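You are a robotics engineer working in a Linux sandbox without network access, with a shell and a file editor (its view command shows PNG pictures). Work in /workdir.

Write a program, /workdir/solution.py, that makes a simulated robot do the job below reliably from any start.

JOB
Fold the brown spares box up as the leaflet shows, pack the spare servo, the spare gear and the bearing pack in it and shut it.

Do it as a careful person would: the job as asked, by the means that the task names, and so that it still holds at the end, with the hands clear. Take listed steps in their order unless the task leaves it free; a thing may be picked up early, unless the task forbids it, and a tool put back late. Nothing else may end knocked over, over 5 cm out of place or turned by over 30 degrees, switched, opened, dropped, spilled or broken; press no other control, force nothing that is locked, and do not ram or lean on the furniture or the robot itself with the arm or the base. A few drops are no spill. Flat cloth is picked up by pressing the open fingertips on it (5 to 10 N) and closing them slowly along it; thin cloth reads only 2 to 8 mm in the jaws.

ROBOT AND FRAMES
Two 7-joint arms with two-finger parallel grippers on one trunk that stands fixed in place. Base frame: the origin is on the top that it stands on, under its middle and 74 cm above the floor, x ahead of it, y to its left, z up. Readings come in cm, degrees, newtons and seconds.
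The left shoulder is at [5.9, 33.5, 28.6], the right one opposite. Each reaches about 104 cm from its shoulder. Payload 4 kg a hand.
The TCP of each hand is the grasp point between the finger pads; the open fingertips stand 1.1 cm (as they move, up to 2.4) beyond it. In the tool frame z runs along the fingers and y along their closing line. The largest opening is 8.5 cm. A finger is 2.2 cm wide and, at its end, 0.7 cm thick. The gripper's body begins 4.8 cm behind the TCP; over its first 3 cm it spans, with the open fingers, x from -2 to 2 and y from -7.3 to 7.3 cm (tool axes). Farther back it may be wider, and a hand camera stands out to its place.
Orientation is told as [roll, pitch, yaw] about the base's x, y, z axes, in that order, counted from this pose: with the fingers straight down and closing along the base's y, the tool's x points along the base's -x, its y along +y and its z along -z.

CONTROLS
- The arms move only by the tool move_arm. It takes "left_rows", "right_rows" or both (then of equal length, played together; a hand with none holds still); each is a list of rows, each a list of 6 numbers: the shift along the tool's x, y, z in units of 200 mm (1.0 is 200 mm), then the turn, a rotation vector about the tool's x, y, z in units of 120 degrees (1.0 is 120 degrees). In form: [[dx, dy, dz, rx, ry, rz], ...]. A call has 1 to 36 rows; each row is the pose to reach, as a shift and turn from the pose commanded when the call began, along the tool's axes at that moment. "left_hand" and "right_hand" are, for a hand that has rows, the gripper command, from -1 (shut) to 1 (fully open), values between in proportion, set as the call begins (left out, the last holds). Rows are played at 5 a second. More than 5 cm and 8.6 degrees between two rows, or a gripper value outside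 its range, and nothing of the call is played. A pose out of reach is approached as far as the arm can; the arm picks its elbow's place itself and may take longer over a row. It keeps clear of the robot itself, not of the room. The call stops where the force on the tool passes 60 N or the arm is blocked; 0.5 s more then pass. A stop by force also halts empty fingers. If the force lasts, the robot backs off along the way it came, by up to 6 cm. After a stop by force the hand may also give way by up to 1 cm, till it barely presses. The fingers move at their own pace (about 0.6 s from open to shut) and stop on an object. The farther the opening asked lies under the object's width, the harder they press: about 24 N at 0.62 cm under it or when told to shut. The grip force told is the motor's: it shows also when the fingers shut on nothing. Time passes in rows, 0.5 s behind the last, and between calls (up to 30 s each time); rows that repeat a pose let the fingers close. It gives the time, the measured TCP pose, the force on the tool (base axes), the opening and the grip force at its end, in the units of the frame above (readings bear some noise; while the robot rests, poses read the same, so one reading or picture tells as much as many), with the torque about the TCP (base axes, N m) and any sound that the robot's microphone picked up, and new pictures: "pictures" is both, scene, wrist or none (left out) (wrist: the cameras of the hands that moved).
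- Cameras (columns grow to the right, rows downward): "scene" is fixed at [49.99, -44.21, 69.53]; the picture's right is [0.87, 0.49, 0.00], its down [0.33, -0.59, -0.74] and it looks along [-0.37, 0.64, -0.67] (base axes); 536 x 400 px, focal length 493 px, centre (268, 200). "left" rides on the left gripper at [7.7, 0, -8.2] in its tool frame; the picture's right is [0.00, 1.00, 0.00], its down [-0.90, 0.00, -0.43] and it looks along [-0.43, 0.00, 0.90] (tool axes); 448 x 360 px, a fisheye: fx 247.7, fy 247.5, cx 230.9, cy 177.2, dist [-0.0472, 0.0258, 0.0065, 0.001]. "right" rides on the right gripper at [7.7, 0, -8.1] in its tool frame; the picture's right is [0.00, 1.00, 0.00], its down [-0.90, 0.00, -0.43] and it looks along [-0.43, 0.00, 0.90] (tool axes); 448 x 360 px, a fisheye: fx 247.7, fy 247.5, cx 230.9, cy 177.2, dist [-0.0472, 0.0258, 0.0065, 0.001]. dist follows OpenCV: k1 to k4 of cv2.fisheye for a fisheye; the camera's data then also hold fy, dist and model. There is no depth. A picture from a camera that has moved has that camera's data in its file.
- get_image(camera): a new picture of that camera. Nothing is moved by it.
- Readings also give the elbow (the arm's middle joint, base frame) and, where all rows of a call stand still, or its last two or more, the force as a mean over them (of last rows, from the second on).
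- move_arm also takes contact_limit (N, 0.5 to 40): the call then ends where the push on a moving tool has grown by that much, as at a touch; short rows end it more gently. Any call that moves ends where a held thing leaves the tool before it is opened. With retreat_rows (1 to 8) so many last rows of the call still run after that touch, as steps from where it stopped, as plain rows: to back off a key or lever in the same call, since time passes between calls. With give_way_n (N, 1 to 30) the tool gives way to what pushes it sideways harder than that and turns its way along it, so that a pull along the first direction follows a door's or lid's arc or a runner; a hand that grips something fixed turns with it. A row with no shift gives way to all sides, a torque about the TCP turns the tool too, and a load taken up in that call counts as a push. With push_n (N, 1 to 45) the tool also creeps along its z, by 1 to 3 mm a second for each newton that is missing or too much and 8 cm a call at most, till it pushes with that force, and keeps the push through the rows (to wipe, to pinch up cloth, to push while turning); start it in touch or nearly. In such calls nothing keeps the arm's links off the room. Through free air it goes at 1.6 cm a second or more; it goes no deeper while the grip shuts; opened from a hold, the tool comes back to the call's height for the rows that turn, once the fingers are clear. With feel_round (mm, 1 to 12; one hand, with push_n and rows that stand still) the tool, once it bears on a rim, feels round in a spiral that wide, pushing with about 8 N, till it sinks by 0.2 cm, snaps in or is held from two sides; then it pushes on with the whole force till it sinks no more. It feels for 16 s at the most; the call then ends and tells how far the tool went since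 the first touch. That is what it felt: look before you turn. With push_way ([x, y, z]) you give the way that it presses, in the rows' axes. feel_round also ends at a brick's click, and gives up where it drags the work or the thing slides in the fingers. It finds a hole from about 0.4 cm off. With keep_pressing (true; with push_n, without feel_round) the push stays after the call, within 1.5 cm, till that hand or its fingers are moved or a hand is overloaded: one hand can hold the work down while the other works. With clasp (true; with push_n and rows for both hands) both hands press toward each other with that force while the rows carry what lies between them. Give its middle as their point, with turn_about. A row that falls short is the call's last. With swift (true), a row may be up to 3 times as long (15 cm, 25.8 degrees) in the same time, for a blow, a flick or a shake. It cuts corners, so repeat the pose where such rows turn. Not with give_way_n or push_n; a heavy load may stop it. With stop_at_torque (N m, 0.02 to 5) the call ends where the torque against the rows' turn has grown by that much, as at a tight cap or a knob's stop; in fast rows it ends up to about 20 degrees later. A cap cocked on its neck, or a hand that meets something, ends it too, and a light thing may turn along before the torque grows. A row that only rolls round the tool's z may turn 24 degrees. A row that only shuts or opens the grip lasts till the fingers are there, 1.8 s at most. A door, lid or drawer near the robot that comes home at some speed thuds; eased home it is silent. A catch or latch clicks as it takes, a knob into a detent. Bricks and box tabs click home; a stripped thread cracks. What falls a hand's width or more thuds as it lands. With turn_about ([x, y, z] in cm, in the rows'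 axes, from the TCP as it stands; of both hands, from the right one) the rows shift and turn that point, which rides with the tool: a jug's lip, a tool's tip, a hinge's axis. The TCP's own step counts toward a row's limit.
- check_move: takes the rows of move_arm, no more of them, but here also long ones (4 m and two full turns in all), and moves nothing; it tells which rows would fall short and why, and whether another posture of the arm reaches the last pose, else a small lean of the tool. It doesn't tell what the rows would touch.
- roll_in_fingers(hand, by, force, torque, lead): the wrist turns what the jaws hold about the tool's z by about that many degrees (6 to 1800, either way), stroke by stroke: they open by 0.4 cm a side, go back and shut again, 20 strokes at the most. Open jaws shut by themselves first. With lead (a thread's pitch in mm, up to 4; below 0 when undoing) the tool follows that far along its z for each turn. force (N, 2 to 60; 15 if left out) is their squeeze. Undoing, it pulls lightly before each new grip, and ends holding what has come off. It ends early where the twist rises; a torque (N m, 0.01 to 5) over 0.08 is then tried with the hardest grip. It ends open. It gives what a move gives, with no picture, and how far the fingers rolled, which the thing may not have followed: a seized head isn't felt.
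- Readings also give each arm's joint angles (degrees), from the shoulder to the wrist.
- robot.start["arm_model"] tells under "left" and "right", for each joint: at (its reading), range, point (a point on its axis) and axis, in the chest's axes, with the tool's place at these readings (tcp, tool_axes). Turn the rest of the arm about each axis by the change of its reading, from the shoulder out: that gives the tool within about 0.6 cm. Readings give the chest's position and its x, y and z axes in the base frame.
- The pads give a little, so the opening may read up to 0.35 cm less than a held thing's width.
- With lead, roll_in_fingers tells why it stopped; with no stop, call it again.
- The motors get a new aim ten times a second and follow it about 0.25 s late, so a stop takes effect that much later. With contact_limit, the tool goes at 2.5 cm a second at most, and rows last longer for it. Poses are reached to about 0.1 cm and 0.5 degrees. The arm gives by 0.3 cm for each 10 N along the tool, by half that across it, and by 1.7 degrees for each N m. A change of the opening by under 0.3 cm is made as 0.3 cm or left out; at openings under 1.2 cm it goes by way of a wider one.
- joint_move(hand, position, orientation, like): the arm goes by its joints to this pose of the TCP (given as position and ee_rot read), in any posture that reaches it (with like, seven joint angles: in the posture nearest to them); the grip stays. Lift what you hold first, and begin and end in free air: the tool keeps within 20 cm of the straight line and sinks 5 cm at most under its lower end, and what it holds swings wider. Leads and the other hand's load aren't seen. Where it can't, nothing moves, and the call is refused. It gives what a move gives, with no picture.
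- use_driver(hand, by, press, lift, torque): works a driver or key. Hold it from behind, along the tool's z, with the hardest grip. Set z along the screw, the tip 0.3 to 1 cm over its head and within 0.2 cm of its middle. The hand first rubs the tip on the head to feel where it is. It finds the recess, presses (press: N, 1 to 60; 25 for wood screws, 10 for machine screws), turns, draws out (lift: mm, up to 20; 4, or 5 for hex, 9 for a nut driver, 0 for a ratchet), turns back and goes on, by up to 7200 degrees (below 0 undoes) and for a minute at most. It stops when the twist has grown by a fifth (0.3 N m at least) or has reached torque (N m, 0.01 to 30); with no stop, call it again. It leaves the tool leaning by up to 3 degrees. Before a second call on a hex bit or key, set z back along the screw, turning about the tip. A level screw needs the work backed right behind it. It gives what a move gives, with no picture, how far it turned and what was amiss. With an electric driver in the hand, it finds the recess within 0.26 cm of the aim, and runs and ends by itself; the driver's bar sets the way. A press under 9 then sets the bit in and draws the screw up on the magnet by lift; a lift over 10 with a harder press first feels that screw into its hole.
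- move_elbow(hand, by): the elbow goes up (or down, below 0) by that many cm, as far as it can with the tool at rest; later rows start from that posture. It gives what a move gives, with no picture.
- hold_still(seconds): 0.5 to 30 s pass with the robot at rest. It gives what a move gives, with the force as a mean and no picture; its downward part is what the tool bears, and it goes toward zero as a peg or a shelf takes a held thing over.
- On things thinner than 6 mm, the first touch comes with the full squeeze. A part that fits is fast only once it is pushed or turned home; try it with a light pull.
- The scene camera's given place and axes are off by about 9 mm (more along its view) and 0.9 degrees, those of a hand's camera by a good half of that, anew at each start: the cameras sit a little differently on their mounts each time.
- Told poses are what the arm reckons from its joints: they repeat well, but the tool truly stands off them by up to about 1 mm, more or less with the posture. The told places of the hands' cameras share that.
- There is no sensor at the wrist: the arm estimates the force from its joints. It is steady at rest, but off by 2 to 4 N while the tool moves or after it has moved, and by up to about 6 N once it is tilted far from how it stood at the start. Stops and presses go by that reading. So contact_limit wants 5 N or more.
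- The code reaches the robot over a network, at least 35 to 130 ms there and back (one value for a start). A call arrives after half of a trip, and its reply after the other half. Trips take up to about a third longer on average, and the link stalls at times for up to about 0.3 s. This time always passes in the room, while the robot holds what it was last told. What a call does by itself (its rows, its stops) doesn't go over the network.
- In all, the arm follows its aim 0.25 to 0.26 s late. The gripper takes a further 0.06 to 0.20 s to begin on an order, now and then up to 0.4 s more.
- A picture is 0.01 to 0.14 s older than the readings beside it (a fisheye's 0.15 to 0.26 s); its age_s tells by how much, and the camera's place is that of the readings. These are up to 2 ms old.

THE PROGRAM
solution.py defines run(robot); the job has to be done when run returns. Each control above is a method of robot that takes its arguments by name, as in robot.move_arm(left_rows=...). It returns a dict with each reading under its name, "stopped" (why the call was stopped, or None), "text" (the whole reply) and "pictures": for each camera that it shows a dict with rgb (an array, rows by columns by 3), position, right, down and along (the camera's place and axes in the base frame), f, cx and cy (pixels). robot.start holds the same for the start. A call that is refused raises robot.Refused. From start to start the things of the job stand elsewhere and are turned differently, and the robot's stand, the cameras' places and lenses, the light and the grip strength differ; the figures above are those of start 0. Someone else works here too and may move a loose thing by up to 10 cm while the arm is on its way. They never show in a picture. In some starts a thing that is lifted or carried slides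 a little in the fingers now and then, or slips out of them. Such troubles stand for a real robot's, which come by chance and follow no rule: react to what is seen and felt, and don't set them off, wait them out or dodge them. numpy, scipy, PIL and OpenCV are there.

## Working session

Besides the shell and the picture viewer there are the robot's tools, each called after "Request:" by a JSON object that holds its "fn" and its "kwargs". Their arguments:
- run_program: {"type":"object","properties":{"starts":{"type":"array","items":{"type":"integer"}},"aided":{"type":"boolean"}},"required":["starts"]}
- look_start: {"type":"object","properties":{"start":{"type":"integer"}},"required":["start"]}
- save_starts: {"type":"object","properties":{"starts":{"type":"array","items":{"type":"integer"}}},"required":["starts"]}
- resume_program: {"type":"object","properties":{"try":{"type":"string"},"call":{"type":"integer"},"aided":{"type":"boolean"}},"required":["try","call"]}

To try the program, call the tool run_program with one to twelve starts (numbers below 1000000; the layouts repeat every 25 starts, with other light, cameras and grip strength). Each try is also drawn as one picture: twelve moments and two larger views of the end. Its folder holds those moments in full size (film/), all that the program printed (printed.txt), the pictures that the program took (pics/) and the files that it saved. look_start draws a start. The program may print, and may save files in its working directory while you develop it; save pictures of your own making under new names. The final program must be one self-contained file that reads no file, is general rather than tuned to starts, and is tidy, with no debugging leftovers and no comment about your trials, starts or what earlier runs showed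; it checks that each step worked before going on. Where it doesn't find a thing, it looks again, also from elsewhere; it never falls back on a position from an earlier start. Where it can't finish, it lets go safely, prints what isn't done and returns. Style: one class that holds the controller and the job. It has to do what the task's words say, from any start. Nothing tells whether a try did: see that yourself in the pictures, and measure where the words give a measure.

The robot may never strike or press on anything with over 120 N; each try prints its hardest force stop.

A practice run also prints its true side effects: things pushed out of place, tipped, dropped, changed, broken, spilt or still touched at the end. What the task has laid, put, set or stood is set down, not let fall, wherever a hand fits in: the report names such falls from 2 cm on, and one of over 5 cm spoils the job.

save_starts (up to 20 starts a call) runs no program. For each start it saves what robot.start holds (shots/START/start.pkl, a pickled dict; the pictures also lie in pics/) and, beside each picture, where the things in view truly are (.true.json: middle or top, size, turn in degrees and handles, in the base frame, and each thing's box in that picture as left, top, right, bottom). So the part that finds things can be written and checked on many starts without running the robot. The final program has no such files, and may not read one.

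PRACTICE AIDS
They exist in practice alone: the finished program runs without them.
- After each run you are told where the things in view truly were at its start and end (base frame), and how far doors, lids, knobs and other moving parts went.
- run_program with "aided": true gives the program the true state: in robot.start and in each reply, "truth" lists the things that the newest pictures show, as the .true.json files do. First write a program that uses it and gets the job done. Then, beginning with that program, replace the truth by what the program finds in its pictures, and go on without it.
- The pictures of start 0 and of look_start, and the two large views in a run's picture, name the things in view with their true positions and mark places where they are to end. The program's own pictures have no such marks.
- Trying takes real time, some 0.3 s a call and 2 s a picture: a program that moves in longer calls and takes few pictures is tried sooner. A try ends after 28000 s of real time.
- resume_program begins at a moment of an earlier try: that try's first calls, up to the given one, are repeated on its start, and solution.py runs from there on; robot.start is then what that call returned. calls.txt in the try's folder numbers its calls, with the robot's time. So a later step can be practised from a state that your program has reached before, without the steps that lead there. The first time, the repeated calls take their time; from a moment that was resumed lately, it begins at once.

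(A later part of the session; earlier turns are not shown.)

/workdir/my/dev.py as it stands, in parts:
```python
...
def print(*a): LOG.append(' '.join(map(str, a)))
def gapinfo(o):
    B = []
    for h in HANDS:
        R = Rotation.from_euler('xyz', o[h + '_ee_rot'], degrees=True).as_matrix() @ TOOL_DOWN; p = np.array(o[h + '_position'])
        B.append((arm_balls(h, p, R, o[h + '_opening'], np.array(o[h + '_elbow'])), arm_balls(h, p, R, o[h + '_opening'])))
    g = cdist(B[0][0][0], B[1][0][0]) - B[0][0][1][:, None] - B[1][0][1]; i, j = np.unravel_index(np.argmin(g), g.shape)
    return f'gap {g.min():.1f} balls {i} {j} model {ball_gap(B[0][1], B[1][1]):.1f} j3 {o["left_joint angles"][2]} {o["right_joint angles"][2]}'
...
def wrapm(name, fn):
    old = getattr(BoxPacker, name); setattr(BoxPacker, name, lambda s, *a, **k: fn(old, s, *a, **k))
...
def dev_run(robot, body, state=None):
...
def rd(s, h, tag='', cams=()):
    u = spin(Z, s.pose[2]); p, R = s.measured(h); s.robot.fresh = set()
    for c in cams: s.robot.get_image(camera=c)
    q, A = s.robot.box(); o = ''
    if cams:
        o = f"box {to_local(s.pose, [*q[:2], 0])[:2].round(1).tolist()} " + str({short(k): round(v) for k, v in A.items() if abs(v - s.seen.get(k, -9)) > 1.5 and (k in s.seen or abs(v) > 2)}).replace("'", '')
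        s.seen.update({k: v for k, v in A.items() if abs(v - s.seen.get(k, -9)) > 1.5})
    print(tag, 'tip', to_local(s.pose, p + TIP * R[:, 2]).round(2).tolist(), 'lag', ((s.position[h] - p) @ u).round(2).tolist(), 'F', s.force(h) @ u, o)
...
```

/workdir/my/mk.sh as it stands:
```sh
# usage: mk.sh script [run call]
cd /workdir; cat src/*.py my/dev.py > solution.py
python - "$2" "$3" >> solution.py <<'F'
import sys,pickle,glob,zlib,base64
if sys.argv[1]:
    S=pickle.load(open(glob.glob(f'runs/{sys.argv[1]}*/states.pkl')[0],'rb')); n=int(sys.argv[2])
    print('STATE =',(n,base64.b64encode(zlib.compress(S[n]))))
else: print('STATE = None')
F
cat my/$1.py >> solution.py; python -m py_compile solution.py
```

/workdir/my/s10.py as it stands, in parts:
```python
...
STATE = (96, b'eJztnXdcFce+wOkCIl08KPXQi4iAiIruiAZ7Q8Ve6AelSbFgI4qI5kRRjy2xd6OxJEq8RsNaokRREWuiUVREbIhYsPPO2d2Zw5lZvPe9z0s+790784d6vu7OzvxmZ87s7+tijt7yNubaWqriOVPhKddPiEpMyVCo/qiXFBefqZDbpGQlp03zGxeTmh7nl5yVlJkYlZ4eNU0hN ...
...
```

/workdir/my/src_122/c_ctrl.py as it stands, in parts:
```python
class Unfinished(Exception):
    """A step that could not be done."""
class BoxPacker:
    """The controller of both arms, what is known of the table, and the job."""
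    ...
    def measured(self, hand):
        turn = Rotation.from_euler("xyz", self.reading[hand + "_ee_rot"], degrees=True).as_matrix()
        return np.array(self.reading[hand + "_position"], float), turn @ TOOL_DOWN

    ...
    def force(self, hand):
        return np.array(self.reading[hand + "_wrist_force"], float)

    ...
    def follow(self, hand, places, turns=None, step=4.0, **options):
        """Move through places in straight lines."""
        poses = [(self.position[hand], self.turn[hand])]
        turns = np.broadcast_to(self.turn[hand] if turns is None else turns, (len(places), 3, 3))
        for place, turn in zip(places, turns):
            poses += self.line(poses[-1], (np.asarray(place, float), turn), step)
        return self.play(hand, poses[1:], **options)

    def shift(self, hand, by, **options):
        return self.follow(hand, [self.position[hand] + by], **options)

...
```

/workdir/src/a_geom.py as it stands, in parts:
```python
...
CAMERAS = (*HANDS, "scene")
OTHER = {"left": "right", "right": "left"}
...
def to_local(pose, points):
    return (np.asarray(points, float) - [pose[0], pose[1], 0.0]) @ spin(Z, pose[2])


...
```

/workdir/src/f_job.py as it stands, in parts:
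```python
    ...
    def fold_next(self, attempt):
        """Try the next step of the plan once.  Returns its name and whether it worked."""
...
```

```bash
cd /workdir; cat src/c_ctrl.py
```

```text
class Unfinished(Exception):
    """A step that could not be done."""


class BoxPacker:
    """The controller of both arms, what is known of the table, and the job."""

    def __init__(self, robot):
        self.robot = robot
        self.reading = robot.start
        self.position, self.turn = {}, {}       # the poses last commanded
        for hand in HANDS:
            self.resync(hand)
        self.clicked = False                    # whether a click has been heard
        self.loads = dict.fromkeys(HANDS)       # the item that each hand carries
        self.slipped = set()                    # the items that lie where they slipped to
        self.tumbled = set()                    # those that have slipped at some time and may lie any way up
        self.gains, self.mounts = {}, {camera: np.zeros(6) for camera in CAMERAS}
        self.table = self.room = None           # the top's corners; the distances to what is fixed
        self.pose = np.zeros(3)                 # the box's x, y and yaw
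        self.angles = {}                        # its creases
        self.items, self.packed = {}, []        # name -> x, y, yaw; the names of those in the box
        self.steps = {name: make_step(name) for stage in STAGES for name in stage}
        self.grasps = {name: grasp_stroke(name) for name in ITEMS}
        self.done = []                          # the steps that are done
        self.plan = []                          # the steps to come, each with the box's pose for it
        self.random = np.random.default_rng(0)

    # ---------------------------------------------------------------------------- moving a hand
    def measured(self, hand):
        turn = Rotation.from_euler("xyz", self.reading[hand + "_ee_rot"], degrees=True).as_matrix()
        return np.array(self.reading[hand + "_position"], float), turn @ TOOL_DOWN

    def resync(self, hand):
        self.position[hand], self.turn[hand] = self.measured(hand)

    def opening(self, hand):
        return float(self.reading[hand + "_opening"])

    def force(self, hand):
        return np.array(self.reading[hand + "_wrist_force"], float)

    def wait(self, seconds):
        self.reading = self.robot.hold_still(seconds=seconds)

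    def play(self, hand, poses, opening=None, **options):
        """Run the hand through poses.  Returns why it stopped early, or None."""
        poses = list(poses)
        poses[:1] = self.line((self.position[hand], self.turn[hand]), poses[0], 4.8)
        if opening is not None:
            options[hand + "_hand"] = float(np.clip(opening / 4.25 - 1.0, -1.0, 1.0))
        while poses:
            batch, start, turn = poses[:36], self.position[hand], self.turn[hand]
            places, turns = (np.array(part) for part in zip(*batch))
            twists = Rotation.from_matrix(turn.T @ turns).as_rotvec(degrees=True)
            rows = np.hstack([(places - start) @ turn / 20.0, twists / 120.0])
            self.reading = self.robot.move_arm(**{hand + "_rows": rows.tolist()}, **options)
            stopped = self.reading["stopped"]
            self.clicked |= "click" in self.reading["text"]
            short = "out of reach" in self.reading["text"] and len(self.line(self.measured(hand), batch[-1], 0.5)) > 1
            if stopped or short:
                self.resync(hand)
                return stopped or "out of reach"
            self.position[hand], self.turn[hand] = batch[-1]
            poses = poses[36:]
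        return None

    @staticmethod
    def line(start, end, step=4.0):
        """Poses along a straight line between two poses, without the first."""
        twist = Rotation.from_matrix(start[1].T @ end[1]).as_rotvec()
        count = int(max(1, np.ceil(np.linalg.norm(end[0] - start[0]) / step),
                        np.ceil(np.degrees(np.linalg.norm(twist)) / 7.5)))
        return [(start[0] + (end[0] - start[0]) * t, start[1] @ Rotation.from_rotvec(twist * t).as_matrix())
                for t in np.arange(1, count + 1) / count]

    def follow(self, hand, places, turns=None, step=4.0, **options):
        """Move through places in straight lines."""
        poses = [(self.position[hand], self.turn[hand])]
        turns = np.broadcast_to(self.turn[hand] if turns is None else turns, (len(places), 3, 3))
        for place, turn in zip(places, turns):
            poses += self.line(poses[-1], (np.asarray(place, float), turn), step)
        return self.play(hand, poses[1:], **options)

    def shift(self, hand, by, **options):
        return self.follow(hand, [self.position[hand] + by], **options)

    def grip(self, hand, opening):
        self.play(hand, [(self.position[hand], self.turn[hand])] * 4, opening=opening)

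    def touch(self, hand, by, limit=5.0, step=0.15):
        """Move until something is felt.  Returns whether it was."""
        return bool(self.shift(hand, np.asarray(by, float), step=step, contact_limit=limit))

    def push(self, hand, force, way, shifts, **options):
        """Push one way with a force while going through shifts, one for each row.  Returns why it stopped, or None."""
        poses = [(self.position[hand] + shift, self.turn[hand]) for shift in shifts]
        stopped = self.play(hand, poses, push_n=force, push_way=(self.turn[hand].T @ way).tolist(), **options)
        self.resync(hand)
        return stopped

    def take_hold(self, hand, place, way, force):
        """Come down on the card and keep pressing while the other hand works.

        Returns how far the box has slid with the arm's give, or None if the hand has no hold.
        """
        if self.follow(hand, [place - 0.8 * way]) or not self.touch(hand, 1.8 * way):
            return None
        touched = self.position[hand]
        for share in (1.0, 0.6):
            if not self.push(hand, share * force, way, np.zeros((8, 3)), keep_pressing=True):
                return (self.position[hand] - touched) * [1, 1, 0]
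        return None

    def let_go(self, hand, way=Z, rise=6.0):
        """End a press and draw back."""
        for _ in range(3):
            if not self.shift(hand, 2.0 * way, step=0.5):
                break
        self.resync(hand)
        self.shift(hand, rise * way)

    # ------------------------------------------------------------------------------- clearances
    def room_distance(self, points):
        cells = np.clip((points - GROUND[0, 0] + 0.5).astype(int), 0, np.array(self.room.shape) - 1)
        return self.room[cells[..., 0], cells[..., 1], cells[..., 2]]

    def room_gap(self, balls):
        """How far an arm's balls keep from what is fixed; the fingers may touch the table."""
        centres, radii = balls
        gap = self.room_distance(centres)
        gap[..., FINGER_BALLS:] = np.minimum(gap, centres[..., 2] + 1.0)[..., FINGER_BALLS:]
        return (gap - radii).min(-1)

    def loose_gap(self, balls, besides=None):
        """How far balls keep from the box and the items."""
        centres, radii = balls
        gap = card_distance(to_local(self.pose, centres), self.angles)
        for x, y, _ in (pose for name, pose in self.items.items() if name != besides):
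            beside = np.maximum(np.linalg.norm(centres[..., :2] - [x, y], axis=-1) - 0.9 * ITEM_RADIUS, 0.0)
            gap = np.minimum(gap, np.hypot(beside, np.maximum(centres[..., 2] - 2.4, 0.0)))
        return (gap - radii).min(-1)

    def standing_balls(self, hand):
        return arm_balls(hand, *self.measured(hand), self.opening(hand), np.array(self.reading[hand + "_elbow"]))

    def arm_gap(self, hand, position, turn, opening):
        """How far an arm would keep from the other one as that stands."""
        return arms_gap(arm_balls(hand, position, turn, opening), self.standing_balls(OTHER[hand]))

    def free_gap(self, hand, position, turn, opening):
        """How far an arm in free air, with the item that it holds, keeps from everything."""
        centres, radii = arm_balls(hand, position, turn, opening)
        load = self.loads[hand]
        if load:
            rim = heading(np.arange(0.0, 360.0, 45.0)) * (ITEM_RADIUS - 1.0) + 1.2 * Z
            centres = np.concatenate([centres, position[..., None, :] + rim @ np.swapaxes(turn, -1, -2)], -2)
            radii = np.append(radii, [1.4] * len(rim))
        balls = (centres, radii)
        return np.min([self.room_gap(balls), self.loose_gap(balls, load), (centres[..., 2] - radii).min(-1) - 0.5,
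                       arms_gap(balls, self.standing_balls(OTHER[hand]))], 0)

    def route(self, hand, start, goal, opening):
        """Joint sets from start to goal that keep clear of everything, or None."""
        def clear_part(a, b):
            """The joint sets on the way from a to b, up to the first that comes too close."""
            joints = joint_line(a, b)
            places, turns = arm_pose(hand, joints)
            near = np.linalg.norm(places[:, None] - ends, axis=-1) + np.abs(joints[:, None] - [start, goal]).max(-1) / 8
            wanted = np.minimum(3.0, (end_gaps - 0.4 + 0.15 * near).min(-1))
            wrist = dot(places - WRIST * turns[..., 2] - SHOULDER[hand], heading(joints[:, 0]))
            clear = (self.free_gap(hand, places, turns, opening) >= wanted) & (wrist > np.minimum(near.min(-1), 12.0))
            return joints[:len(joints) if clear.all() else np.argmin(clear)]

        def joined(a, b):
            part = clear_part(a, b)
            return len(part) and np.allclose(part[-1], b)

        def nearest(tree, joints):
            return tree[np.argmin(np.abs([way[-1] for way in tree] - joints) @ JOINT_LEVER)]

        ends, end_turns = arm_pose(hand, np.array([start, goal]))
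        end_gaps = self.free_gap(hand, ends, end_turns, opening)
        trees, stops = ([[start]], [[goal]]), [start, goal]
        for attempt in range(2500):
            if attempt == 0 and joined(start, goal):
                break
            side = attempt % 2
            if attempt < 8 or self.random.random() < 0.4:
                offset = self.random.normal(0, min(attempt // 8, 8), 3) + (5.0 + 6.0 * (attempt // 2 % 4)) * Z
                target = arm_joints(hand, ends[side] + offset, end_turns[side])
            else:
                low, high = np.sort([start, goal], 0) + np.outer([-1, 1], [30, 60, 60, 30, 40, 30])
                target = self.random.uniform(low, high)
            way = nearest(trees[side], target)
            part = clear_part(way[-1], np.clip(target, JOINT_LOW + 3, JOINT_HIGH - 3))
            if len(part) > 2:
                trees[side].append([*way, part[-2]])
                halves = [nearest(tree, part[-2]) for tree in trees]
                if joined(halves[0][-1], halves[1][-1]):
                    stops = halves[0] + halves[1][::-1]
                    break
        else:
            return None
        joints = [start]
        while len(stops) > 1:
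            stops = stops[next((n for n in range(len(stops) - 1, 1, -1) if joined(stops[0], stops[n])), 1):]
            joints += list(joint_line(joints[-1], stops[0])[1:])
        return np.array(joints)

    @staticmethod
    def posture(hand, position, turn):
        """The seven joint angles that planning expects at a pose."""
        return np.insert(arm_joints(hand, position, turn) * JOINT_SIGN[hand], 2, 0.0)

    def posture_error(self, hand):
        """How far the joint that differs most stands from where planning expects it."""
        return np.abs(self.posture(hand, *self.measured(hand)) - self.reading[hand + "_joint angles"]).max()

    def take_posture(self, hand, position, turn):
        """Go by the joints to a pose, into the posture that planning expects.  Returns whether the arm could."""
        orientation = Rotation.from_matrix(turn @ TOOL_DOWN.T).as_euler("xyz", degrees=True)
        try:
            self.reading = self.robot.joint_move(
                hand=hand, position=position.tolist(), orientation=orientation.tolist(),
                like=self.posture(hand, position, turn).tolist())
        except self.robot.Refused:
            return False
        self.resync(hand)
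        return True

    def raise_elbow(self, hand):
        """Bring an elbow that has drifted aside back upright; a nearly straight wrist needs that done exactly."""
        joints = arm_joints(hand, *self.measured(hand))
        if np.linalg.norm(elbow_place(hand, joints) - self.reading[hand + "_elbow"]) > 3.0:
            exactly = joints[4] < STRAIGHT_WRIST and self.posture_error(hand) < 60.0
            if not (exactly and self.take_posture(hand, *self.measured(hand))):
                self.reading = self.robot.move_elbow(hand=hand, by=15.0)
                self.resync(hand)

    def perch(self, hand, twist=0.0):
        """A pose high over the table, as seen from the shoulder in line with the hand."""
        offset = (self.position[hand] - SHOULDER[hand]) * [1, 1, 0]
        place = SHOULDER[hand] * [1, 1, 0] + np.clip(np.linalg.norm(offset), 32.0, 40.0) * unit(offset) + 44.0 * Z
        return place, tool_turn(azimuth_of(offset) + twist)

    def trace(self, hand, joints, opening):
        """Run the hand along a route.  Returns why it stopped early, or None.

        The elbow drifts aside where the forearm rolls with the wrist nearly straight, so such stretches go in pieces.
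        """
        roll = np.cumsum(np.abs(np.gradient(joints[:, 3])) * (joints[:, 4] < STRAIGHT_WRIST))
        for piece in np.split(joints, np.flatnonzero(np.diff(roll // 25.0)) + 1):
            self.raise_elbow(hand)
            poses = [(self.position[hand], self.turn[hand])]
            dense = list(zip(*arm_pose(hand, piece)))
            for here, ahead in zip(dense, dense[1:] + [None]):
                if ahead is None or len(self.line(poses[-1], ahead, 4.5)) > 1:
                    poses += self.line(poses[-1], here, 4.5)
            stopped = self.play(hand, poses[1:], opening=opening)
            if stopped:
                return stopped
        return None

    def travel(self, hand, position, turn, opening=None):
        """Go through free air to a pose."""
        width = self.opening(hand) if opening is None else max(opening, self.opening(hand))
        goal = arm_joints(hand, position, turn)
        for _ in range(3):
            if self.posture_error(hand) > 110.0:
                self.shift(hand, max(25.0 - self.position[hand][2], 0.0) * Z)
                self.take_posture(hand, *self.perch(hand))
            joints = self.route(hand, arm_joints(hand, self.position[hand], self.turn[hand]), goal, width)
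            if joints is None:
                raise Unfinished(f"the {hand} arm finds no clear way")
            stopped = self.trace(hand, joints, opening)
            if stopped and stopped != "out of reach" and "other arm" not in stopped:
                break
            for arm in (hand, OTHER[hand]):
                self.raise_elbow(arm)
            if not stopped:
                self.resync(hand)
                self.follow(hand, [position], turn)
                return
        raise Unfinished(f"the {hand} arm was stopped on its way ({stopped})")

    def stand_off(self, hand, wanted=None):
        """Take an arm up, away from the box and from the balls that the other arm wants to fill."""
        side = np.sign(SHOULDER[hand][1])
        azimuths, reaches = (grid.ravel() for grid in np.meshgrid(side * np.arange(-40.0, 121.0, 20.0), [32.0, 42.0]))
        places = SHOULDER[hand] * [1, 1, 0] + reaches[:, None] * heading(azimuths) + 30 * Z
        turns = tool_turn(azimuths)
        away = np.linalg.norm(places[:, :2] - self.pose[:2], axis=-1)
        cost = 5.0 * shortfall(self.free_gap(hand, places, turns, 8.5), 4.0, 1.0)
        cost += 0.08 * np.abs(azimuths) - np.minimum(away, 50.0)
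        if wanted is not None:
            gaps = arms_gap(arm_balls(hand, places[:, None], turns[:, None], 8.5), wanted)
            cost += 5.0 * np.maximum(8.0 - gaps.min(-1), 0.0)
        self.travel(hand, places[np.argmin(cost)], turns[np.argmin(cost)])

    def park(self, hand, wanted=None):
        """Get an arm out of the way; where the other one hems it in, that goes first."""
        try:
            self.stand_off(hand, wanted)
        except Unfinished:
            self.stand_off(OTHER[hand])
            self.stand_off(hand, wanted)

    def make_room(self, hand, places, turns, gap=5.0):
        """Park the other arm if it stands within a gap of these poses."""
        wanted = arm_balls(hand, places, turns, 8.5)
        if arms_gap(wanted, self.standing_balls(OTHER[hand])).min() < gap:
            self.park(OTHER[hand], wanted)

    def go(self, hand, position, turn, opening=None):
        """Travel to a pose, and get the other arm out of the way if need be."""
        self.make_room(hand, position[None], turn[None], 2.5)
        try:
            self.travel(hand, position, turn, opening)
        except Unfinished:
            self.make_room(hand, position[None], turn[None], np.inf)
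            self.travel(hand, position, turn, opening)
```

```bash
cd /workdir; cat > my/z9.py <<'E'
def _fe(old, s, hand, place, outward, force):
    rd(s, hand, 'pre', CAMERAS); rd(s, OTHER[hand], 'holder'); print(gapinfo(s.reading), s.reading[hand + '_joint angles'], s.reading[OTHER[hand] + '_joint angles'])
    for k in range(4):
        st = s.shift(hand, -0.24 * Z); rd(s, hand, f'down {st}'); rd(s, OTHER[hand], '   holder')
        if st: break
    rd(s, hand, 'post', CAMERAS)
    raise Unfinished('x')
wrapm('feel_edge', _fe)
def run(robot):
    dev_run(robot, BoxPacker.do_steps, STATE); _print('\n'.join(LOG))
E
sh my/mk.sh z9 126_start6006 711
```

```text
(no output)
```

Request:
{"fn": "resume_program", "kwargs": {"try": "126_start6006", "call": 711, "aided": true}}

```text
start 6006: the program ran to its end; ended at 1350 s after 28 calls; force stops 0; side effects: spares box lid is still touched; picture: runs/127_start6006/film.png
truly, at the start (base frame, cm): brown spares box middle [8.8, -17.6, 0.2], turned 168.0 degrees; spare servo middle [24.5, 16.8, 1.0], turned 75.0 degrees; brown spares box inside top [8.8, -17.8, 0.3], turned 168.0 degrees; spare gear middle [7.3, 9.0, 1.0], turned -72.0 degrees; bearing pack middle [21.6, -44.3, 1.1], turned -123.0 degrees; box leaflet middle [43.7, -11.5, 13.3], turned -75.0 degrees; brown spares box left front ear middle [22.8, -10.2, 0.2], turned to -0.0 degrees (shut 90.0, open 0.0); brown spares box left side middle [20.6, -20.2, 0.2], turned to 0.0 degrees (shut 90.0, open 0.0)
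truly, at the end (base frame, cm): brown spares box middle [22.5, 20.5, 4.9], turned -43.0 degrees; spare servo middle [37.9, -41.9, 1.0], turned 0.0 degrees; spare gear middle [30.0, -33.9, 1.0], turned 167.0 degrees; bearing pack middle [26.0, -50.0, 1.1], turned -120.0 degrees; brown spares box lid middle [34.7, 33.7, 0.1], turned to 0.2 degrees (shut 90.0, open 0.0); brown spares box left lid wing middle [26.9, 41.4, 0.2], turned to 0.5 degrees (shut 90.0, open 0.0); brown spares box right lid wing middle [41.6, 27.8, 2.0], turned to 94.7 degrees (shut 90.0, open 0.0); brown spares box back wall middle [28.3, 26.7, 0.2], turned to 38.2 degrees (shut 90.0, open 0.0); brown spares box right back ear middle [32.5, 21.0, 2.3], turned to 91.7 degrees (shut 90.0, open 0.0); brown spares box lid flap middle [40.4, 39.8, 1.7], turned to 52.4 degrees (shut 90.0, open 0.0); brown spares box left back ear middle [22.3, 30.5, 2.3], turned to 91.3 degrees (shut 90.0, open 0.0); brown spares box right side middle [30.6, 15.0, 6.8], turned to 89.4 degrees (shut 90.0, open 0.0); brown spares box left side middle [16.4, 28.2, 6.8], turned to 89.1 degrees (shut 90.0, open 0.0); brown spares box wall top middle [20.6, 18.5, 13.3], turned to 88.7 degrees (shut 90.0, open 0.0); brown spares box inner wall middle [19.9, 17.6, 11.2], turned to 90.5 degrees (shut 90.0, open 0.0); brown spares box front wall middle [19.5, 17.2, 11.6], turned to 89.4 degrees (shut 90.0, open 0.0)
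truly, parts that move: brown spares box left front ear turns from 90 (shut) to 0 (open) degrees: -0 at the start, -13.9 to 157.2 on the way, 89.6 at the end; brown spares box left side turns from 90 (shut) to 0 (open) degrees: 0 at the start, 0 to 141.2 on the way, 89.1 at the end; brown spares box inner wall turns from 90 (shut) to 0 (open) degrees: 0 at the start, 0 to 125.2 on the way, 90.5 at the end; brown spares box wall top turns from 90 (shut) to 0 (open) degrees: -0 at the start, -1.5 to 89.9 on the way, 88.7 at the end; brown spares box front wall turns from 90 (shut) to 0 (open) degrees: -0 at the start, -0 to 91.4 on the way, 89.4 at the end; brown spares box right side turns from 90 (shut) to 0 (open) degrees: 0 at the start, 0 to 141.2 on the way, 89.4 at the end; brown spares box left lid wing turns from 90 (shut) to 0 (open) degrees: 0 at the start, 0 to 0.5 on the way, 0.5 at the end; brown spares box left back ear turns from 90 (shut) to 0 (open) degrees: 0 at the start, -13.9 to 154.4 on the way, 91.3 at the end
UNFINISHED Unfinished('x') 28 ['fold_next:2246', 'fold_held:2231', 'swing_panel:2093']
== 711 left lid wing t=1314
  by left x -1.0 -0.0 -0.0 z 0.0 -0.2 -1.0 hold 3.3 17.0 3.0 z -0.3 0.0 -0.9
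  hold [-0.06, 0.16] [  6.5 -14.5  38.8] 
pre tip [-15.7, 20.83, 0.97] lag [0.04, 0.17, -0.05] F [ 2.5 -0.5  2.4] box [-0.0, 1.7] {rs: 89, wt: 89, iw: 90, fw: 89, bw: 38, lbe: 91, ls: 89, lf: 52, rlw: 95, rbe: 92}
holder tip [2.45, 17.1, 0.52] lag [0.01, -0.03, 0.0] F [  6.3 -14.   38.5] 
gap 11.1 balls 14 9 model 11.1 j3 13.6 -6.4 [-26.4, 32.2, 13.6, 136.2, -20.3, 25.8, -78.2] [53.3, 65.5, -6.4, 52.0, -16.4, 59.7, -61.6]
down None tip [-15.66, 20.93, 0.77] lag [0.0, 0.08, -0.09] F [1.7 0.2 2. ] 
   holder tip [2.45, 17.1, 0.52] lag [0.01, -0.03, 0.0] F [  6.3 -13.9  38.5] 
down None tip [-15.66, 20.95, 0.46] lag [0.01, 0.06, -0.02] F [1.4 0.4 1.6] 
   holder tip [2.45, 17.11, 0.52] lag [0.01, -0.04, 0.0] F [  6.3 -13.8  38.4] 
down None tip [-15.68, 20.95, 0.28] lag [0.03, 0.05, -0.08] F [ 1.6 -0.4  1.2] 
   holder tip [2.45, 17.11, 0.52] lag [0.01, -0.04, 0.0] F [  6.2 -13.7  38.4] 
down None tip [-15.68, 20.91, 0.08] lag [0.02, 0.1, -0.12] F [ 3.1 -0.4  0.6] 
   holder tip [2.44, 17.12, 0.52] lag [0.02, -0.05, 0.0] F [  6.2 -13.6  38.4] 
post tip [-15.68, 20.91, 0.08] lag [0.02, 0.1, -0.12] F [ 3.1 -0.4  0.6] box [-0.0, 1.7] {}
UNFINISHED Unfinished('x') 28 ['fold_next:2246', 'fold_held:2231', 'swing_panel:2093']
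t=1350 calls=28 real=18
```

```bash
cd /workdir; ls runs/126_start6006; cat > my/z9.py <<'E'
def _fe(old, s, hand, place, outward, force):
    rd(s, hand, 'pre'); print(s.reading[hand + '_joint angles'])
    st = s.follow(hand, [place - 0.15 * Z], step=0.25); rd(s, hand, f'down {st}'); print(s.reading[hand + '_joint angles']); rd(s, OTHER[hand], '   holder'); print(s.reading['text'][:600])
    rd(s, hand, 'post', CAMERAS)
    raise Unfinished('x')
wrapm('feel_edge', _fe)
def run(robot):
    dev_run(robot, BoxPacker.do_steps, STATE); _print('\n'.join(LOG))
E
sh my/mk.sh z9 126_start6006 711
```

```text
calls.txt
film
film.png
log.txt
pics
printed.txt
rec.pkl
solution.py
states.pkl
```

Request:
{"fn": "resume_program", "kwargs": {"try": "126_start6006", "call": 711}}

```text
start 6006: the program ran to its end; ended at 1348 s after 22 calls; force stops 0; side effects: spares box lid is still touched; picture: runs/128_start6006/film.png
truly, at the start (base frame, cm): brown spares box middle [8.8, -17.6, 0.2], turned 168.0 degrees; spare servo middle [24.5, 16.8, 1.0], turned 75.0 degrees; brown spares box inside top [8.8, -17.8, 0.3], turned 168.0 degrees; spare gear middle [7.3, 9.0, 1.0], turned -72.0 degrees; bearing pack middle [21.6, -44.3, 1.1], turned -123.0 degrees; box leaflet middle [43.7, -11.5, 13.3], turned -75.0 degrees; brown spares box left front ear middle [22.8, -10.2, 0.2], turned to -0.0 degrees (shut 90.0, open 0.0); brown spares box left side middle [20.6, -20.2, 0.2], turned to 0.0 degrees (shut 90.0, open 0.0)
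truly, at the end (base frame, cm): brown spares box middle [22.5, 20.5, 4.9], turned -43.0 degrees; spare servo middle [37.9, -41.9, 1.0], turned 0.0 degrees; spare gear middle [30.0, -33.9, 1.0], turned 167.0 degrees; bearing pack middle [26.0, -50.0, 1.1], turned -120.0 degrees; brown spares box left lid wing middle [26.9, 41.4, 0.2], turned to 0.5 degrees (shut 90.0, open 0.0); brown spares box lid middle [34.7, 33.7, 0.1], turned to 0.2 degrees (shut 90.0, open 0.0); brown spares box right lid wing middle [41.6, 27.7, 2.0], turned to 94.7 degrees (shut 90.0, open 0.0); brown spares box back wall middle [28.2, 26.7, 0.2], turned to 38.5 degrees (shut 90.0, open 0.0); brown spares box right back ear middle [32.5, 21.0, 2.3], turned to 91.7 degrees (shut 90.0, open 0.0); brown spares box lid flap middle [40.4, 39.8, 1.7], turned to 52.4 degrees (shut 90.0, open 0.0); brown spares box left back ear middle [22.3, 30.5, 2.3], turned to 91.3 degrees (shut 90.0, open 0.0); brown spares box right side middle [30.7, 15.0, 6.8], turned to 89.4 degrees (shut 90.0, open 0.0); brown spares box left side middle [16.5, 28.2, 6.8], turned to 89.1 degrees (shut 90.0, open 0.0); brown spares box wall top middle [20.7, 18.5, 13.3], turned to 88.7 degrees (shut 90.0, open 0.0); brown spares box inner wall middle [19.9, 17.7, 11.2], turned to 90.5 degrees (shut 90.0, open 0.0); brown spares box front wall middle [19.5, 17.2, 11.6], turned to 89.4 degrees (shut 90.0, open 0.0)
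truly, parts that move: brown spares box left front ear turns from 90 (shut) to 0 (open) degrees: -0 at the start, -0 to -0 on the way, -0 at the end; brown spares box left side turns from 90 (shut) to 0 (open) degrees: 0 at the start, 0 to 89.1 on the way, 89.1 at the end; brown spares box right side turns from 90 (shut) to 0 (open) degrees: 89.5 at the start, 89.4 to 89.5 on the way, 89.4 at the end; brown spares box right front ear turns from 90 (shut) to 0 (open) degrees: 89.6 at the start, 89.6 to 89.6 on the way, 89.6 at the end; brown spares box wall top turns from 90 (shut) to 0 (open) degrees: 88.7 at the start, 88.7 to 88.7 on the way, 88.7 at the end; brown spares box right back ear turns from 90 (shut) to 0 (open) degrees: 91.7 at the start, 91.7 to 91.7 on the way, 91.7 at the end; brown spares box inner wall turns from 90 (shut) to 0 (open) degrees: 90.4 at the start, 90.4 to 90.5 on the way, 90.5 at the end; brown spares box front wall turns from 90 (shut) to 0 (open) degrees: 89.4 at the start, 89.4 to 89.4 on the way, 89.4 at the end
UNFINISHED TypeError("'NoneType' object is not subscriptable") 22 ['fold_next:2246', 'fold_held:2231', 'swing_panel:2093', 'rd:2442']
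== 711 left lid wing t=1314
  by left x -1.0 -0.0 -0.0 z 0.0 -0.2 -1.0 hold 3.3 17.0 3.0 z -0.3 0.0 -0.9
  hold [-0.05, 0.22] [  6.2 -15.   38.6] 
pre tip [-15.66, 20.93, 0.92] lag [0.0, 0.07, 0.0] F [ 2.5 -0.3  2.1] 
[-26.8, 32.4, 12.7, 135.7, -19.3, 25.9, -79.4]
down None tip [-15.63, 20.99, 0.09] lag [-0.02, 0.0, -0.12] F [1.6 0.5 3.7] 
[-27.7, 33.9, 11.7, 135.9, -20.2, 24.1, -78.5]
   holder tip [2.48, 17.09, 0.54] lag [0.01, -0.04, 0.0] F [  5.9 -14.3  38.3] 
t: 1347.4
left_position: [25.07, 45.62, 2.42]
left_ee_rot: [-12.1, 0.0, -43.9]
left_wrist_force: [1.5, -0.7, 3.7]
left_torque: [0.28, 0.22, 0.12]
left_opening: 0.0
left_finger_force: 28.7
left_joint angles: [-27.7, 33.9, 11.7, 135.9, -20.2, 24.1, -78.5]
left_elbow: [26.61, 44.52, 63.39]
right_position: [35.65, 29.31, 2.77]
right_ee_rot: [-11.2, -16.9, 167.8]
right_wrist_force: [-5.7, -14.4, 38.3]
right_still pressing with: 38
right_torque: [-0.48, 0.04, 0.02]
right_opening: 0.0
right_finger_force: 26.2
right_joint angles: [53.4, 65.2, -6.3, 52.6, -16.3, 59.0, -61.7]
right_elbow: [29.23, -2.71,
UNFINISHED TypeError("'NoneType' object is not subscriptable") 22 ['fold_next:2246', 'fold_held:2231', 'swing_panel:2093', 'rd:2442']
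t=1347 calls=22 real=15
```

```bash
cd /workdir; cut -c1-210 runs/126_start6002/log.txt | grep -v "posture\|hold \[\|edge True" | head -70; ls runs/126_start6002/pics | grep -c scene.png; ls runs/126_start6002/film
```

```text
plan [ 16.  16. 176.] 113s  | [ 31. -26. 176.] ls:2 rs:6 lbe:6 lfe:2 rfe:2 | [ 28. -23. 221.] rbe:6 iw:3 fw:3 wt:8 lf:4 bw:4 rlw:7 | [ 19. -14. 221.] llw:4 | [ 25. -26. 221.] lid:6
  carry 38 bearing pack [ 16. -24. -44.] -> [26.  42.3 -0.9] True ([26.1, 42.0, 1.1], 0)
  NOTE box moved 56 [ 12.8   3.4 176.3] [ 12.3   1.2 174.5]
  tow 56 [ 16.  16. 176.] -> [ 12.3   1.2 174.5] goal [ 31. -26. 176.]
  NOTE box moved 78 [  8.8 -11.3 174.5] [  8.1 -13.5 173.2]
  tow 78 [ 12.   1. 175.] -> [  8.1 -13.5 173.2] goal [ 31. -26. 176.]
  tow 97 [  8. -14. 173.] -> [  7.2 -17.3 173.1] goal [ 31. -26. 176.]
  NOTE box moved 115 [ 19.3 -21.7 173. ] [ 20.8 -23.  171.2]
  tow 115 [  7. -17. 173.] -> [ 20.8 -23.  171.2] goal [ 31. -26. 176.]
  look 125 [ 21.  -22.9 171. ] err [0.27, 0.13, 0.96]  {}
  NOTE box moved 135 [ 31.2 -26.1 172. ] [ 32.3 -26.7 173.8]
  tow 135 [ 21. -23. 171.] -> [ 32.3 -26.7 173.8] goal [ 31. -26. 176.]
== 166 left side t=292
  by right x -1.0 0.0 0.0 z 0.0 0.0 -1.0 hold 4.0 -4.0 2.9 z -0.4 0.4 -0.8
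  look 206 [ 32.  -26.9 174. ] err [-0.1, 0.16, -0.35]  {'ls': (86, 84)}
== 206 right side t=367
  by left x -1.0 0.0 0.0 z 0.0 0.2 -1.0 hold -3.0 4.4 3.0 z -0.0 -0.6 -0.8
  look 247 [ 32.2 -26.9 173. ] err [-0.04, -0.11, 0.16]  {'rs': (83, 82)}
== 247 left back ear t=440
  by right x -0.7 0.7 -0.2 z -0.0 -0.3 -1.0 hold 4.0 -3.0 2.7 z 0.0 0.0 -1.0
  look 281 [ 32.2 -27.1 173. ] err [-0.23, -0.03, 0.16]  {'lbe': (91, 89)}
== 281 left front ear t=505
  by left x -0.7 0.7 0.0 z 0.0 0.0 -1.0 hold -4.0 10.8 3.0 z -0.0 -0.3 -0.9
  look 311 [ 32.3 -27.1 173. ] err [-0.24, -0.13, 0.24]  {'lfe': (92, 93)}
== 311 right front ear t=559
  by left x -0.7 0.7 0.0 z 0.0 0.0 -1.0 hold -4.0 10.8 3.0 z -0.0 -0.3 -0.9
  look 339 [ 32.3 -27.1 173. ] err [-0.32, 0.04, -0.4]  {'rfe': (98, 95)}
== 339 right back ear t=610
  look 348 [ 32.3 -27.1 173. ] err [0.22, 0.05, 1.25]  {}
  tow 358 [ 32. -27. 173.] -> [  28.2  -23.1 -139. ] goal [ 28. -23. 221.]
  by right x 0.0 0.9 -0.5 z -0.0 -0.5 -0.9 hold -4.6 2.4 2.9 z 0.2 0.2 -0.9
  look 386 [  28.4  -23.4 -139. ] err [0.06, 0.06, -0.13]  {'rbe': (92, 91)}
== 386 inner wall t=691
  by left x 0.0 1.0 0.0 z 0.0 0.0 -1.0 hold -0.6 5.1 2.9 z 0.2 -0.2 -0.9
  look 424 [  28.6  -23.5 -139. ] err [0.03, -0.08, 0.24]  {'iw': (67, 67)}
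== 424 front wall t=745
  by left x 1.0 -0.0 0.0 z 0.0 0.0 -1.0 hold 0.0 5.4 2.6 z -0.0 -0.6 -0.8
  look 454 [  28.6  -23.5 -139. ] err [-0.17, 0.0, 0.06]  {'fw': (46, 48), 'iw': (40, 37)}
== 454 wall top t=792
  by left x -0.0 -1.0 0.0 z 0.0 0.0 -1.0 hold 0.0 5.9 3.0 z -0.0 -0.6 -0.8
  roll True peak 14 
    500 heard: click, click
  look 517 [  28.6  -23.3 -139. ] err [0.05, 0.14, -0.21]  {'ls': (92, 89), 'fw': (90, 89), 'rs': (89, 89)}
== 517 lid flap t=893
  by right x 0.0 1.0 0.0 z 0.0 0.0 -1.0 hold -1.0 15.5 2.7 z 0.4 0.4 -0.8
  look 557 [  28.5  -23.4 -139. ] err [0.05, 0.12, -0.09]  {'lf': (36, 52)}
== 557 back wall t=957
  by right x 0.0 1.0 0.0 z 0.0 0.0 -1.0 hold -2.0 -1.0 2.9 z -0.4 0.4 -0.8
  look 585 [  28.6  -23.5 -139. ] err [0.01, 0.36, -0.63]  {'bw': (34, 35), 'lid': (7, 7), 'lf': (36, 52)}
== 585 right lid wing t=1018
  by right x 1.0 -0.0 -0.0 z -0.0 -0.2 -1.0 hold -4.9 16.4 3.0 z -0.2 0.2 -0.9
  stand up 620 632 peak 3
  NOTE box moved 636 [  28.8  -23.7 -139.6] [ 26.  -15.5 -65.7]
  look 636 [ 26.3 -15.5 -65. ] err [-0.26, 0.04, -0.66]  {'lf': (36, 51), 'rlw': (100, 93)}
== 636 left lid wing t=1122
  tow 654 [ 26. -15. -66.] -> [  19.1  -14.1 -139.2] goal [ 19. -14. 221.]
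  look 666 [  19.3  -14.1 -139. ] err [-0.18, 0.13, -1.0]  {'lf': (36, 50)}
  by right x -1.0 -0.0 -0.0 z 0.0 -0.2 -1.0 hold 4.9 16.4 3.0 z 0.2 0.2 -0.9
  stand up 691 701 peak 3
  look 705 [  19.2  -14.7 -139. ] err [-0.05, 0.06, -0.03]  {'llw': (102, 95), 'lf': (36, 50)}
  tow 722 [  19.  -15. -139.] -> [  25.2  -26.1 -138.6] goal [ 25. -26. 221.]
== 722 pack spare servo
  carry 752 spare servo [15. 43. 14.] -> [ 27.8 -21.5 240.6] True ([27.6, -21.8, 1.3], 0)
== 752 pack spare gear
  carry 778 spare gear [ 8. 56.  0.] -> [ 27.3 -27.9   0. ] True ([27.4, -28.4, 1.3], 0)
== 778 pack bearing pack
  carry 801 bearing pack [26. 42.  1.] -> [ 20.  -28.3  -0.7] True ([20.5, -28.1, 1.4], 0)
== 801 lid t=1392
  by right x 0.0 0.9 -0.5 z -0.0 -0.5 -0.9 hold -0.0 -4.8 7.2 z 0.0 0.5 -0.9
  look 836 [  25.3  -26.2 -139. ] err [0.08, 0.21, 0.26]  {'bw': (85, 88), 'lid': (91, 95)}
51
00_0s.png
01_136s.png
02_217s.png
03_440s.png
04_569s.png
05_706s.png
06_856s.png
07_1098s.png
08_1149s.png
09_1254s.png
10_1358s.png
11_1494s.png
```

View /workdir/runs/126_start6002/film.png

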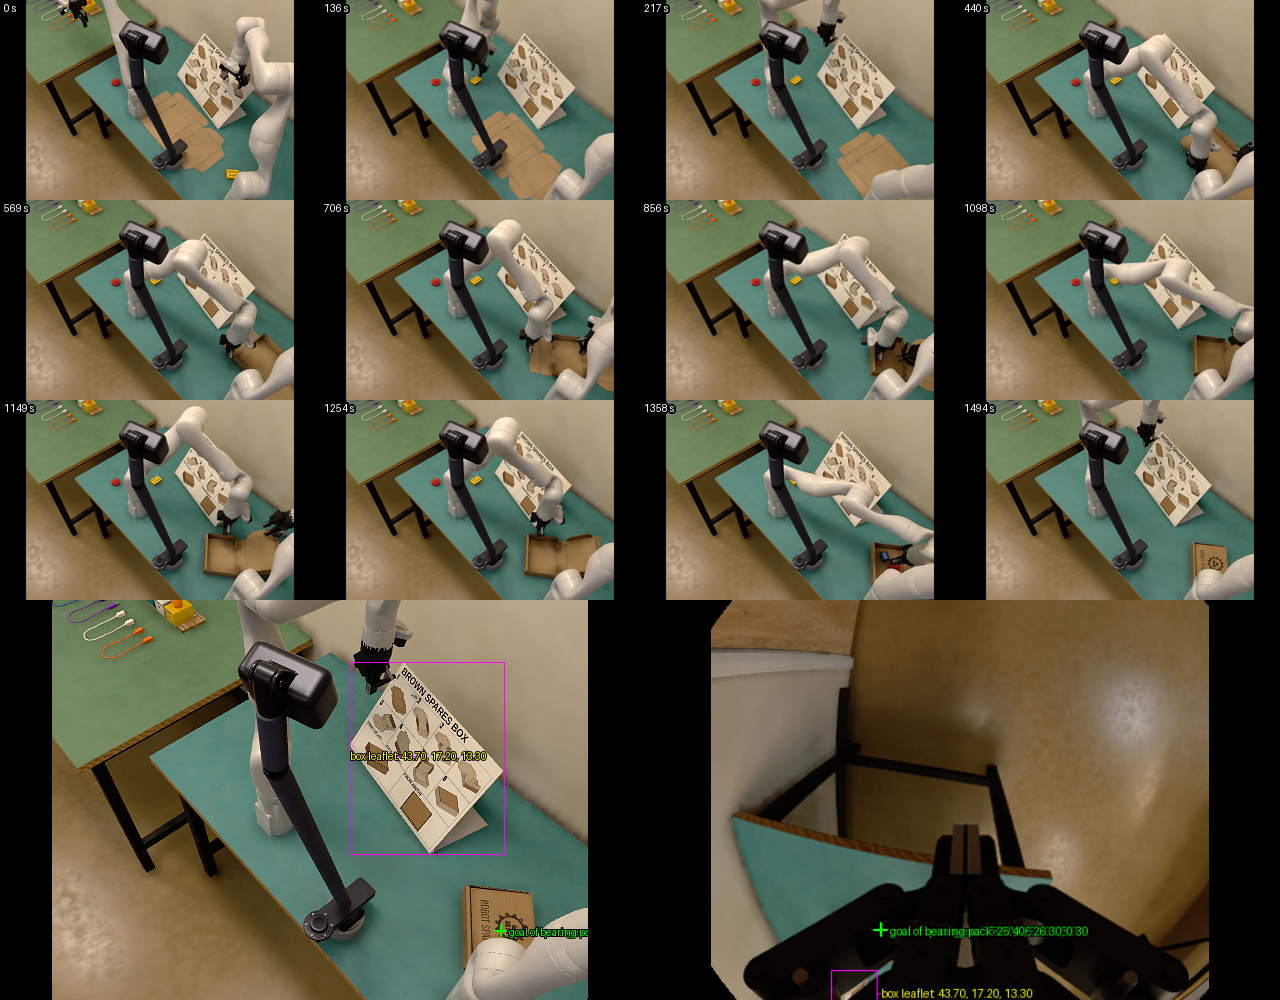

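```bash
cd /workdir; sed -n 596,636p runs/126_start6002/calls.txt | awk '{printf "%s:%s:%s ", $1,$2,$4}'; cat > my/z9.py <<'E'
LAST = [None]
def _pl(old, s, hand, poses, *a, **k):
    r = old(s, hand, poses, *a, **k)
    if s.robot.n > 18 and not getattr(s, 'quiet', 0):
        s.robot.get_image(camera='scene'); t = s.robot.T['brown spares box']; L = s.robot.T.get('box leaflet')
        print(s.robot.n, [f.name for f in traceback.extract_stack() if f.name[0] not in '<_'][-4:-1], hand, to_local(s.pose, s.measured(hand)[0]), s.force(hand), t['centre'], t['yaw'], t['tilt'], L and L['centre'][:2], r or '')
    return r
wrapm('play', _pl)
def body(s):
    s.fold_next(0)
def run(robot):
    dev_run(robot, body, STATE); _print('\n'.join(LOG))
E
sh my/mk.sh z9 126_start6002 585
```

```text
596:1040.7:get_image 597:1040.7:get_image 598:1040.8:get_image 599:1041.9:move_arm 600:1042.7:move_arm 601:1045.8:move_arm 602:1046.7:move_arm 603:1049.0:move_arm 604:1051.1:move_arm 605:1055.4:move_arm 606:1056.8:move_arm 607:1058.5:move_arm 608:1059.5:move_arm 609:1060.7:move_arm 610:1061.7:move_arm 611:1062.4:move_arm 612:1064.8:move_arm 613:1071.2:move_arm 614:1086.7:hold_still 615:1089.3:move_arm 616:1090.1:move_arm 617:1091.4:move_arm 618:1092.8:move_arm 619:1093.5:move_arm 620:1097.5:move_arm 621:1104.9:move_arm 622:1105.7:move_elbow 623:1106.5:move_arm 624:1107.4:move_elbow 625:1111.0:move_arm 626:1111.8:move_elbow 627:1112.6:move_arm 628:1115.5:move_arm 629:1117.3:move_arm 630:1119.1:move_arm 631:1120.5:move_arm 632:1121.4:move_arm 633:1122.5:hold_still 634:1122.5:get_image 635:1122.6:get_image 636:1122.7:get_image 
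```

Request:
{"fn": "resume_program", "kwargs": {"try": "126_start6002", "call": 585, "aided": true}}

```text
start 6002: the program ran to its end; ended at 1124 s after 76 calls; force stops 0; side effects: none; picture: runs/129_start6002/film.png
truly, at the start (base frame, cm): brown spares box middle [16.3, 16.0, 0.2], turned 176.0 degrees; spare servo middle [15.5, 42.8, 1.0], turned -163.0 degrees; brown spares box inside top [16.2, 15.9, 0.3], turned 176.0 degrees; spare gear middle [7.9, 56.5, 1.0], turned -140.0 degrees; bearing pack middle [16.5, -24.0, 1.1], turned -45.0 degrees; box leaflet middle [43.7, 15.2, 13.3], turned -103.0 degrees; brown spares box left back ear middle [27.6, 5.3, 0.2], turned to 0.0 degrees (shut 90.0, open 0.0); brown spares box left lid wing middle [26.0, -4.6, 0.2], turned to 0.0 degrees (shut 90.0, open 0.0); brown spares box left side middle [28.3, 15.3, 0.2], turned to 0.0 degrees (shut 90.0, open 0.0); brown spares box back wall middle [15.6, 6.0, 0.2], turned to -0.0 degrees (shut 90.0, open 0.0); brown spares box lid middle [15.0, -3.5, 0.2], turned to 0.0 degrees (shut 90.0, open 0.0); brown spares box left front ear middle [28.9, 25.5, 0.2], turned to -0.0 degrees (shut 90.0, open 0.0); brown spares box lid flap middle [14.4, -12.6, 0.2], turned to 0.0 degrees (shut 90.0, open 0.0); brown spares box front wall middle [16.9, 26.1, 0.2], turned to -0.0 degrees (shut 90.0, open 0.0); brown spares box wall top middle [17.1, 28.8, 0.2], turned to -0.0 degrees (shut 90.0, open 0.0); brown spares box right lid wing middle [4.0, -3.1, 0.2], turned to 0.0 degrees (shut 90.0, open 0.0)
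truly, at the end (base frame, cm): brown spares box middle [28.7, -13.8, 0.2], turned -76.0 degrees; spare servo middle [15.5, 42.8, 1.0], turned -163.0 degrees; brown spares box inside top [28.9, -13.8, 0.3], turned -76.0 degrees; spare gear middle [7.9, 56.5, 1.0], turned -140.0 degrees; bearing pack middle [26.1, 42.0, 1.1], turned 0.0 degrees; brown spares box right lid wing middle [46.4, -18.9, 9.3], turned to 94.8 degrees (shut 90.0, open 0.0); brown spares box right back ear middle [37.5, -18.9, 2.6], turned to 90.4 degrees (shut 90.0, open 0.0); brown spares box lid middle [45.2, -9.9, 7.7], turned to 6.7 degrees (shut 90.0, open 0.0); brown spares box right side middle [31.0, -23.2, 2.6], turned to 89.1 degrees (shut 90.0, open 0.0); brown spares box back wall middle [38.1, -11.6, 1.5], turned to 35.1 degrees (shut 90.0, open 0.0); brown spares box lid flap middle [50.2, -8.6, 14.4], turned to 51.4 degrees (shut 90.0, open 0.0); brown spares box left back ear middle [34.3, -5.3, 2.6], turned to 88.4 degrees (shut 90.0, open 0.0); brown spares box wall top middle [21.6, -15.6, 5.0], turned to 88.6 degrees (shut 90.0, open 0.0); brown spares box inner wall middle [22.0, -15.5, 2.6], turned to 90.5 degrees (shut 90.0, open 0.0); brown spares box front wall middle [21.3, -15.6, 2.6], turned to 89.4 degrees (shut 90.0, open 0.0); brown spares box left lid wing middle [42.8, 0.9, 7.9], turned to 0.7 degrees (shut 90.0, open 0.0)
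truly, parts that move: brown spares box left back ear turns from 90 (shut) to 0 (open) degrees: 0 at the start, -14.5 to 150.4 on the way, 88.4 at the end; brown spares box left lid wing turns from 90 (shut) to 0 (open) degrees: 0 at the start, 0 to 0.7 on the way, 0.7 at the end; brown spares box left side turns from 90 (shut) to 0 (open) degrees: 0 at the start, 0 to 141.5 on the way, 89.1 at the end; brown spares box back wall turns from 90 (shut) to 0 (open) degrees: -0 at the start, -0.1 to 86.9 on the way, 35.1 at the end; brown spares box lid turns from 90 (shut) to 0 (open) degrees: 0 at the start, -0.3 to 20.6 on the way, 6.7 at the end; brown spares box left front ear turns from 90 (shut) to 0 (open) degrees: -0 at the start, -14.5 to 156.5 on the way, 89.6 at the end; brown spares box lid flap turns from 90 (shut) to 0 (open) degrees: 0 at the start, 0 to 98.6 on the way, 51.4 at the end; brown spares box front wall turns from 90 (shut) to 0 (open) degrees: -0 at the start, -0.1 to 91.5 on the way, 89.4 at the end
 3.7] [30.1, -25.2, 5.4] -139.0 40 None 
32 ['swing_panel', 'feel_edge', 'shift'] right [14.2 21.4  2.4] [-11.7  -9.1   3.5] [30.1, -25.2, 5.4] -139.0 40 None 
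  edge True -0.2 lag 0.72 z -0.06 F 14.8 3.5 
34 ['fold_next', 'fold_held', 'swing_panel'] right [14.  21.6  3.1] [-11.6 -11.5   0.5] [30.1, -25.3, 5.4] -139.0 40 None 
36 ['fold_next', 'fold_held', 'swing_panel'] right [ 7.3 21.5  4. ] [-0.7  2.   4.3] [30.2, -25.3, 5.4] -139.0 40 None 
38 ['swing_panel', 'overbend', 'shift'] right [ 7.3 21.5  3.9] [0.1 1.1 4.1] [30.2, -25.3, 5.4] -139.0 40 None 
41 ['fold_next', 'fold_held', 'swing_panel'] right [11.2 21.5  5.4] [ 1.   0.4 -0.4] [30.2, -25.3, 5.4] -139.0 40 None 
43 ['fold_held', 'swing_panel', 'shift'] right [12.7 21.5  6. ] [-0.1  1.   0.9] [30.2, -25.3, 5.4] -139.0 40 None 
45 ['body', 'fold_next', 'fold_held'] right [17.1 21.4 12.5] [-0.3  0.5  0.6] [30.2, -25.3, 5.4] -139.0 40 None 
47 ['fold_held', 'let_go', 'shift'] left [-5.  16.7  2.9] [ 3.5 -1.4 12.2] [30.2, -25.3, 5.4] -139.0 40 None 
49 ['fold_held', 'let_go', 'shift'] left [-4.9 16.5  2.9] [ 3.3 -1.8  7. ] [30.2, -25.3, 5.3] -139.0 39 None 
51 ['body', 'fold_next', 'fold_held'] left [-5.  11.1 12. ] [ 1.4 -0.6  0.6] [28.9, -23.9, 0.2] -139.0 0 None 
53 ['park', 'stand_off', 'travel'] left [-43.7 -37.2  30.1] [ 1.4 -1.2  1.2] [28.9, -23.9, 0.2] -139.0 0 [43.7, 15.2] 
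56 ['park', 'stand_off', 'travel'] left [-43.7 -37.2  30. ] [ 1.3 -0.6  1.8] [28.9, -23.9, 0.2] -139.0 0 [43.7, 15.2] 
59 ['stand_up', 'go', 'travel'] right [-9.7  8.8 12.5] [-1.   1.2  1. ] [28.6, -13.0, 0.2] -88.0 0 [43.7, 15.2] 
62 ['stand_up', 'go', 'travel'] right [-9.7  8.8 12.4] [-0.3  2.6 -0.4] [28.6, -13.0, 0.2] -88.0 0 [43.7, 15.2] 
64 ['body', 'fold_next', 'stand_up'] right [-9.6  5.6  7.4] [0.3 1.  1.1] [27.7, -13.2, 0.2] -80.0 0 [43.7, 15.2] 
66 ['body', 'fold_next', 'stand_up'] right [-9.7  5.6  7.4] [1.2 2.7 0.6] [27.7, -13.2, 0.2] -80.0 0 [43.7, 15.2] 
68 ['fold_next', 'stand_up', 'release'] right [-9.7  5.6  7.4] [1.1 2.  0.6] [28.7, -13.8, 0.2] -76.0 0 [43.7, 15.2] 
70 ['fold_next', 'stand_up', 'release'] right [-9.7  5.6  7.4] [1.1 2.  0.7] [28.7, -13.8, 0.2] -76.0 0 [43.7, 15.2] 
72 ['stand_up', 'release', 'shift'] right [-9.7  5.6 14.4] [-1.   2.2 -0.1] [28.7, -13.8, 0.2] -76.0 0 [43.7, 15.2] 
  stand up 51 72 peak 3
  NOTE box moved 76 [  28.8  -23.7 -139.6] [ 28.5 -13.9 -77.1]
  look 76 [ 28.7 -13.8 -76. ] err [-0.17, -0.06, -1.06]  {'lf': (36, 51), 'rlw': (102, 95)}
FINISHED
t=1124 calls=76 real=65
```

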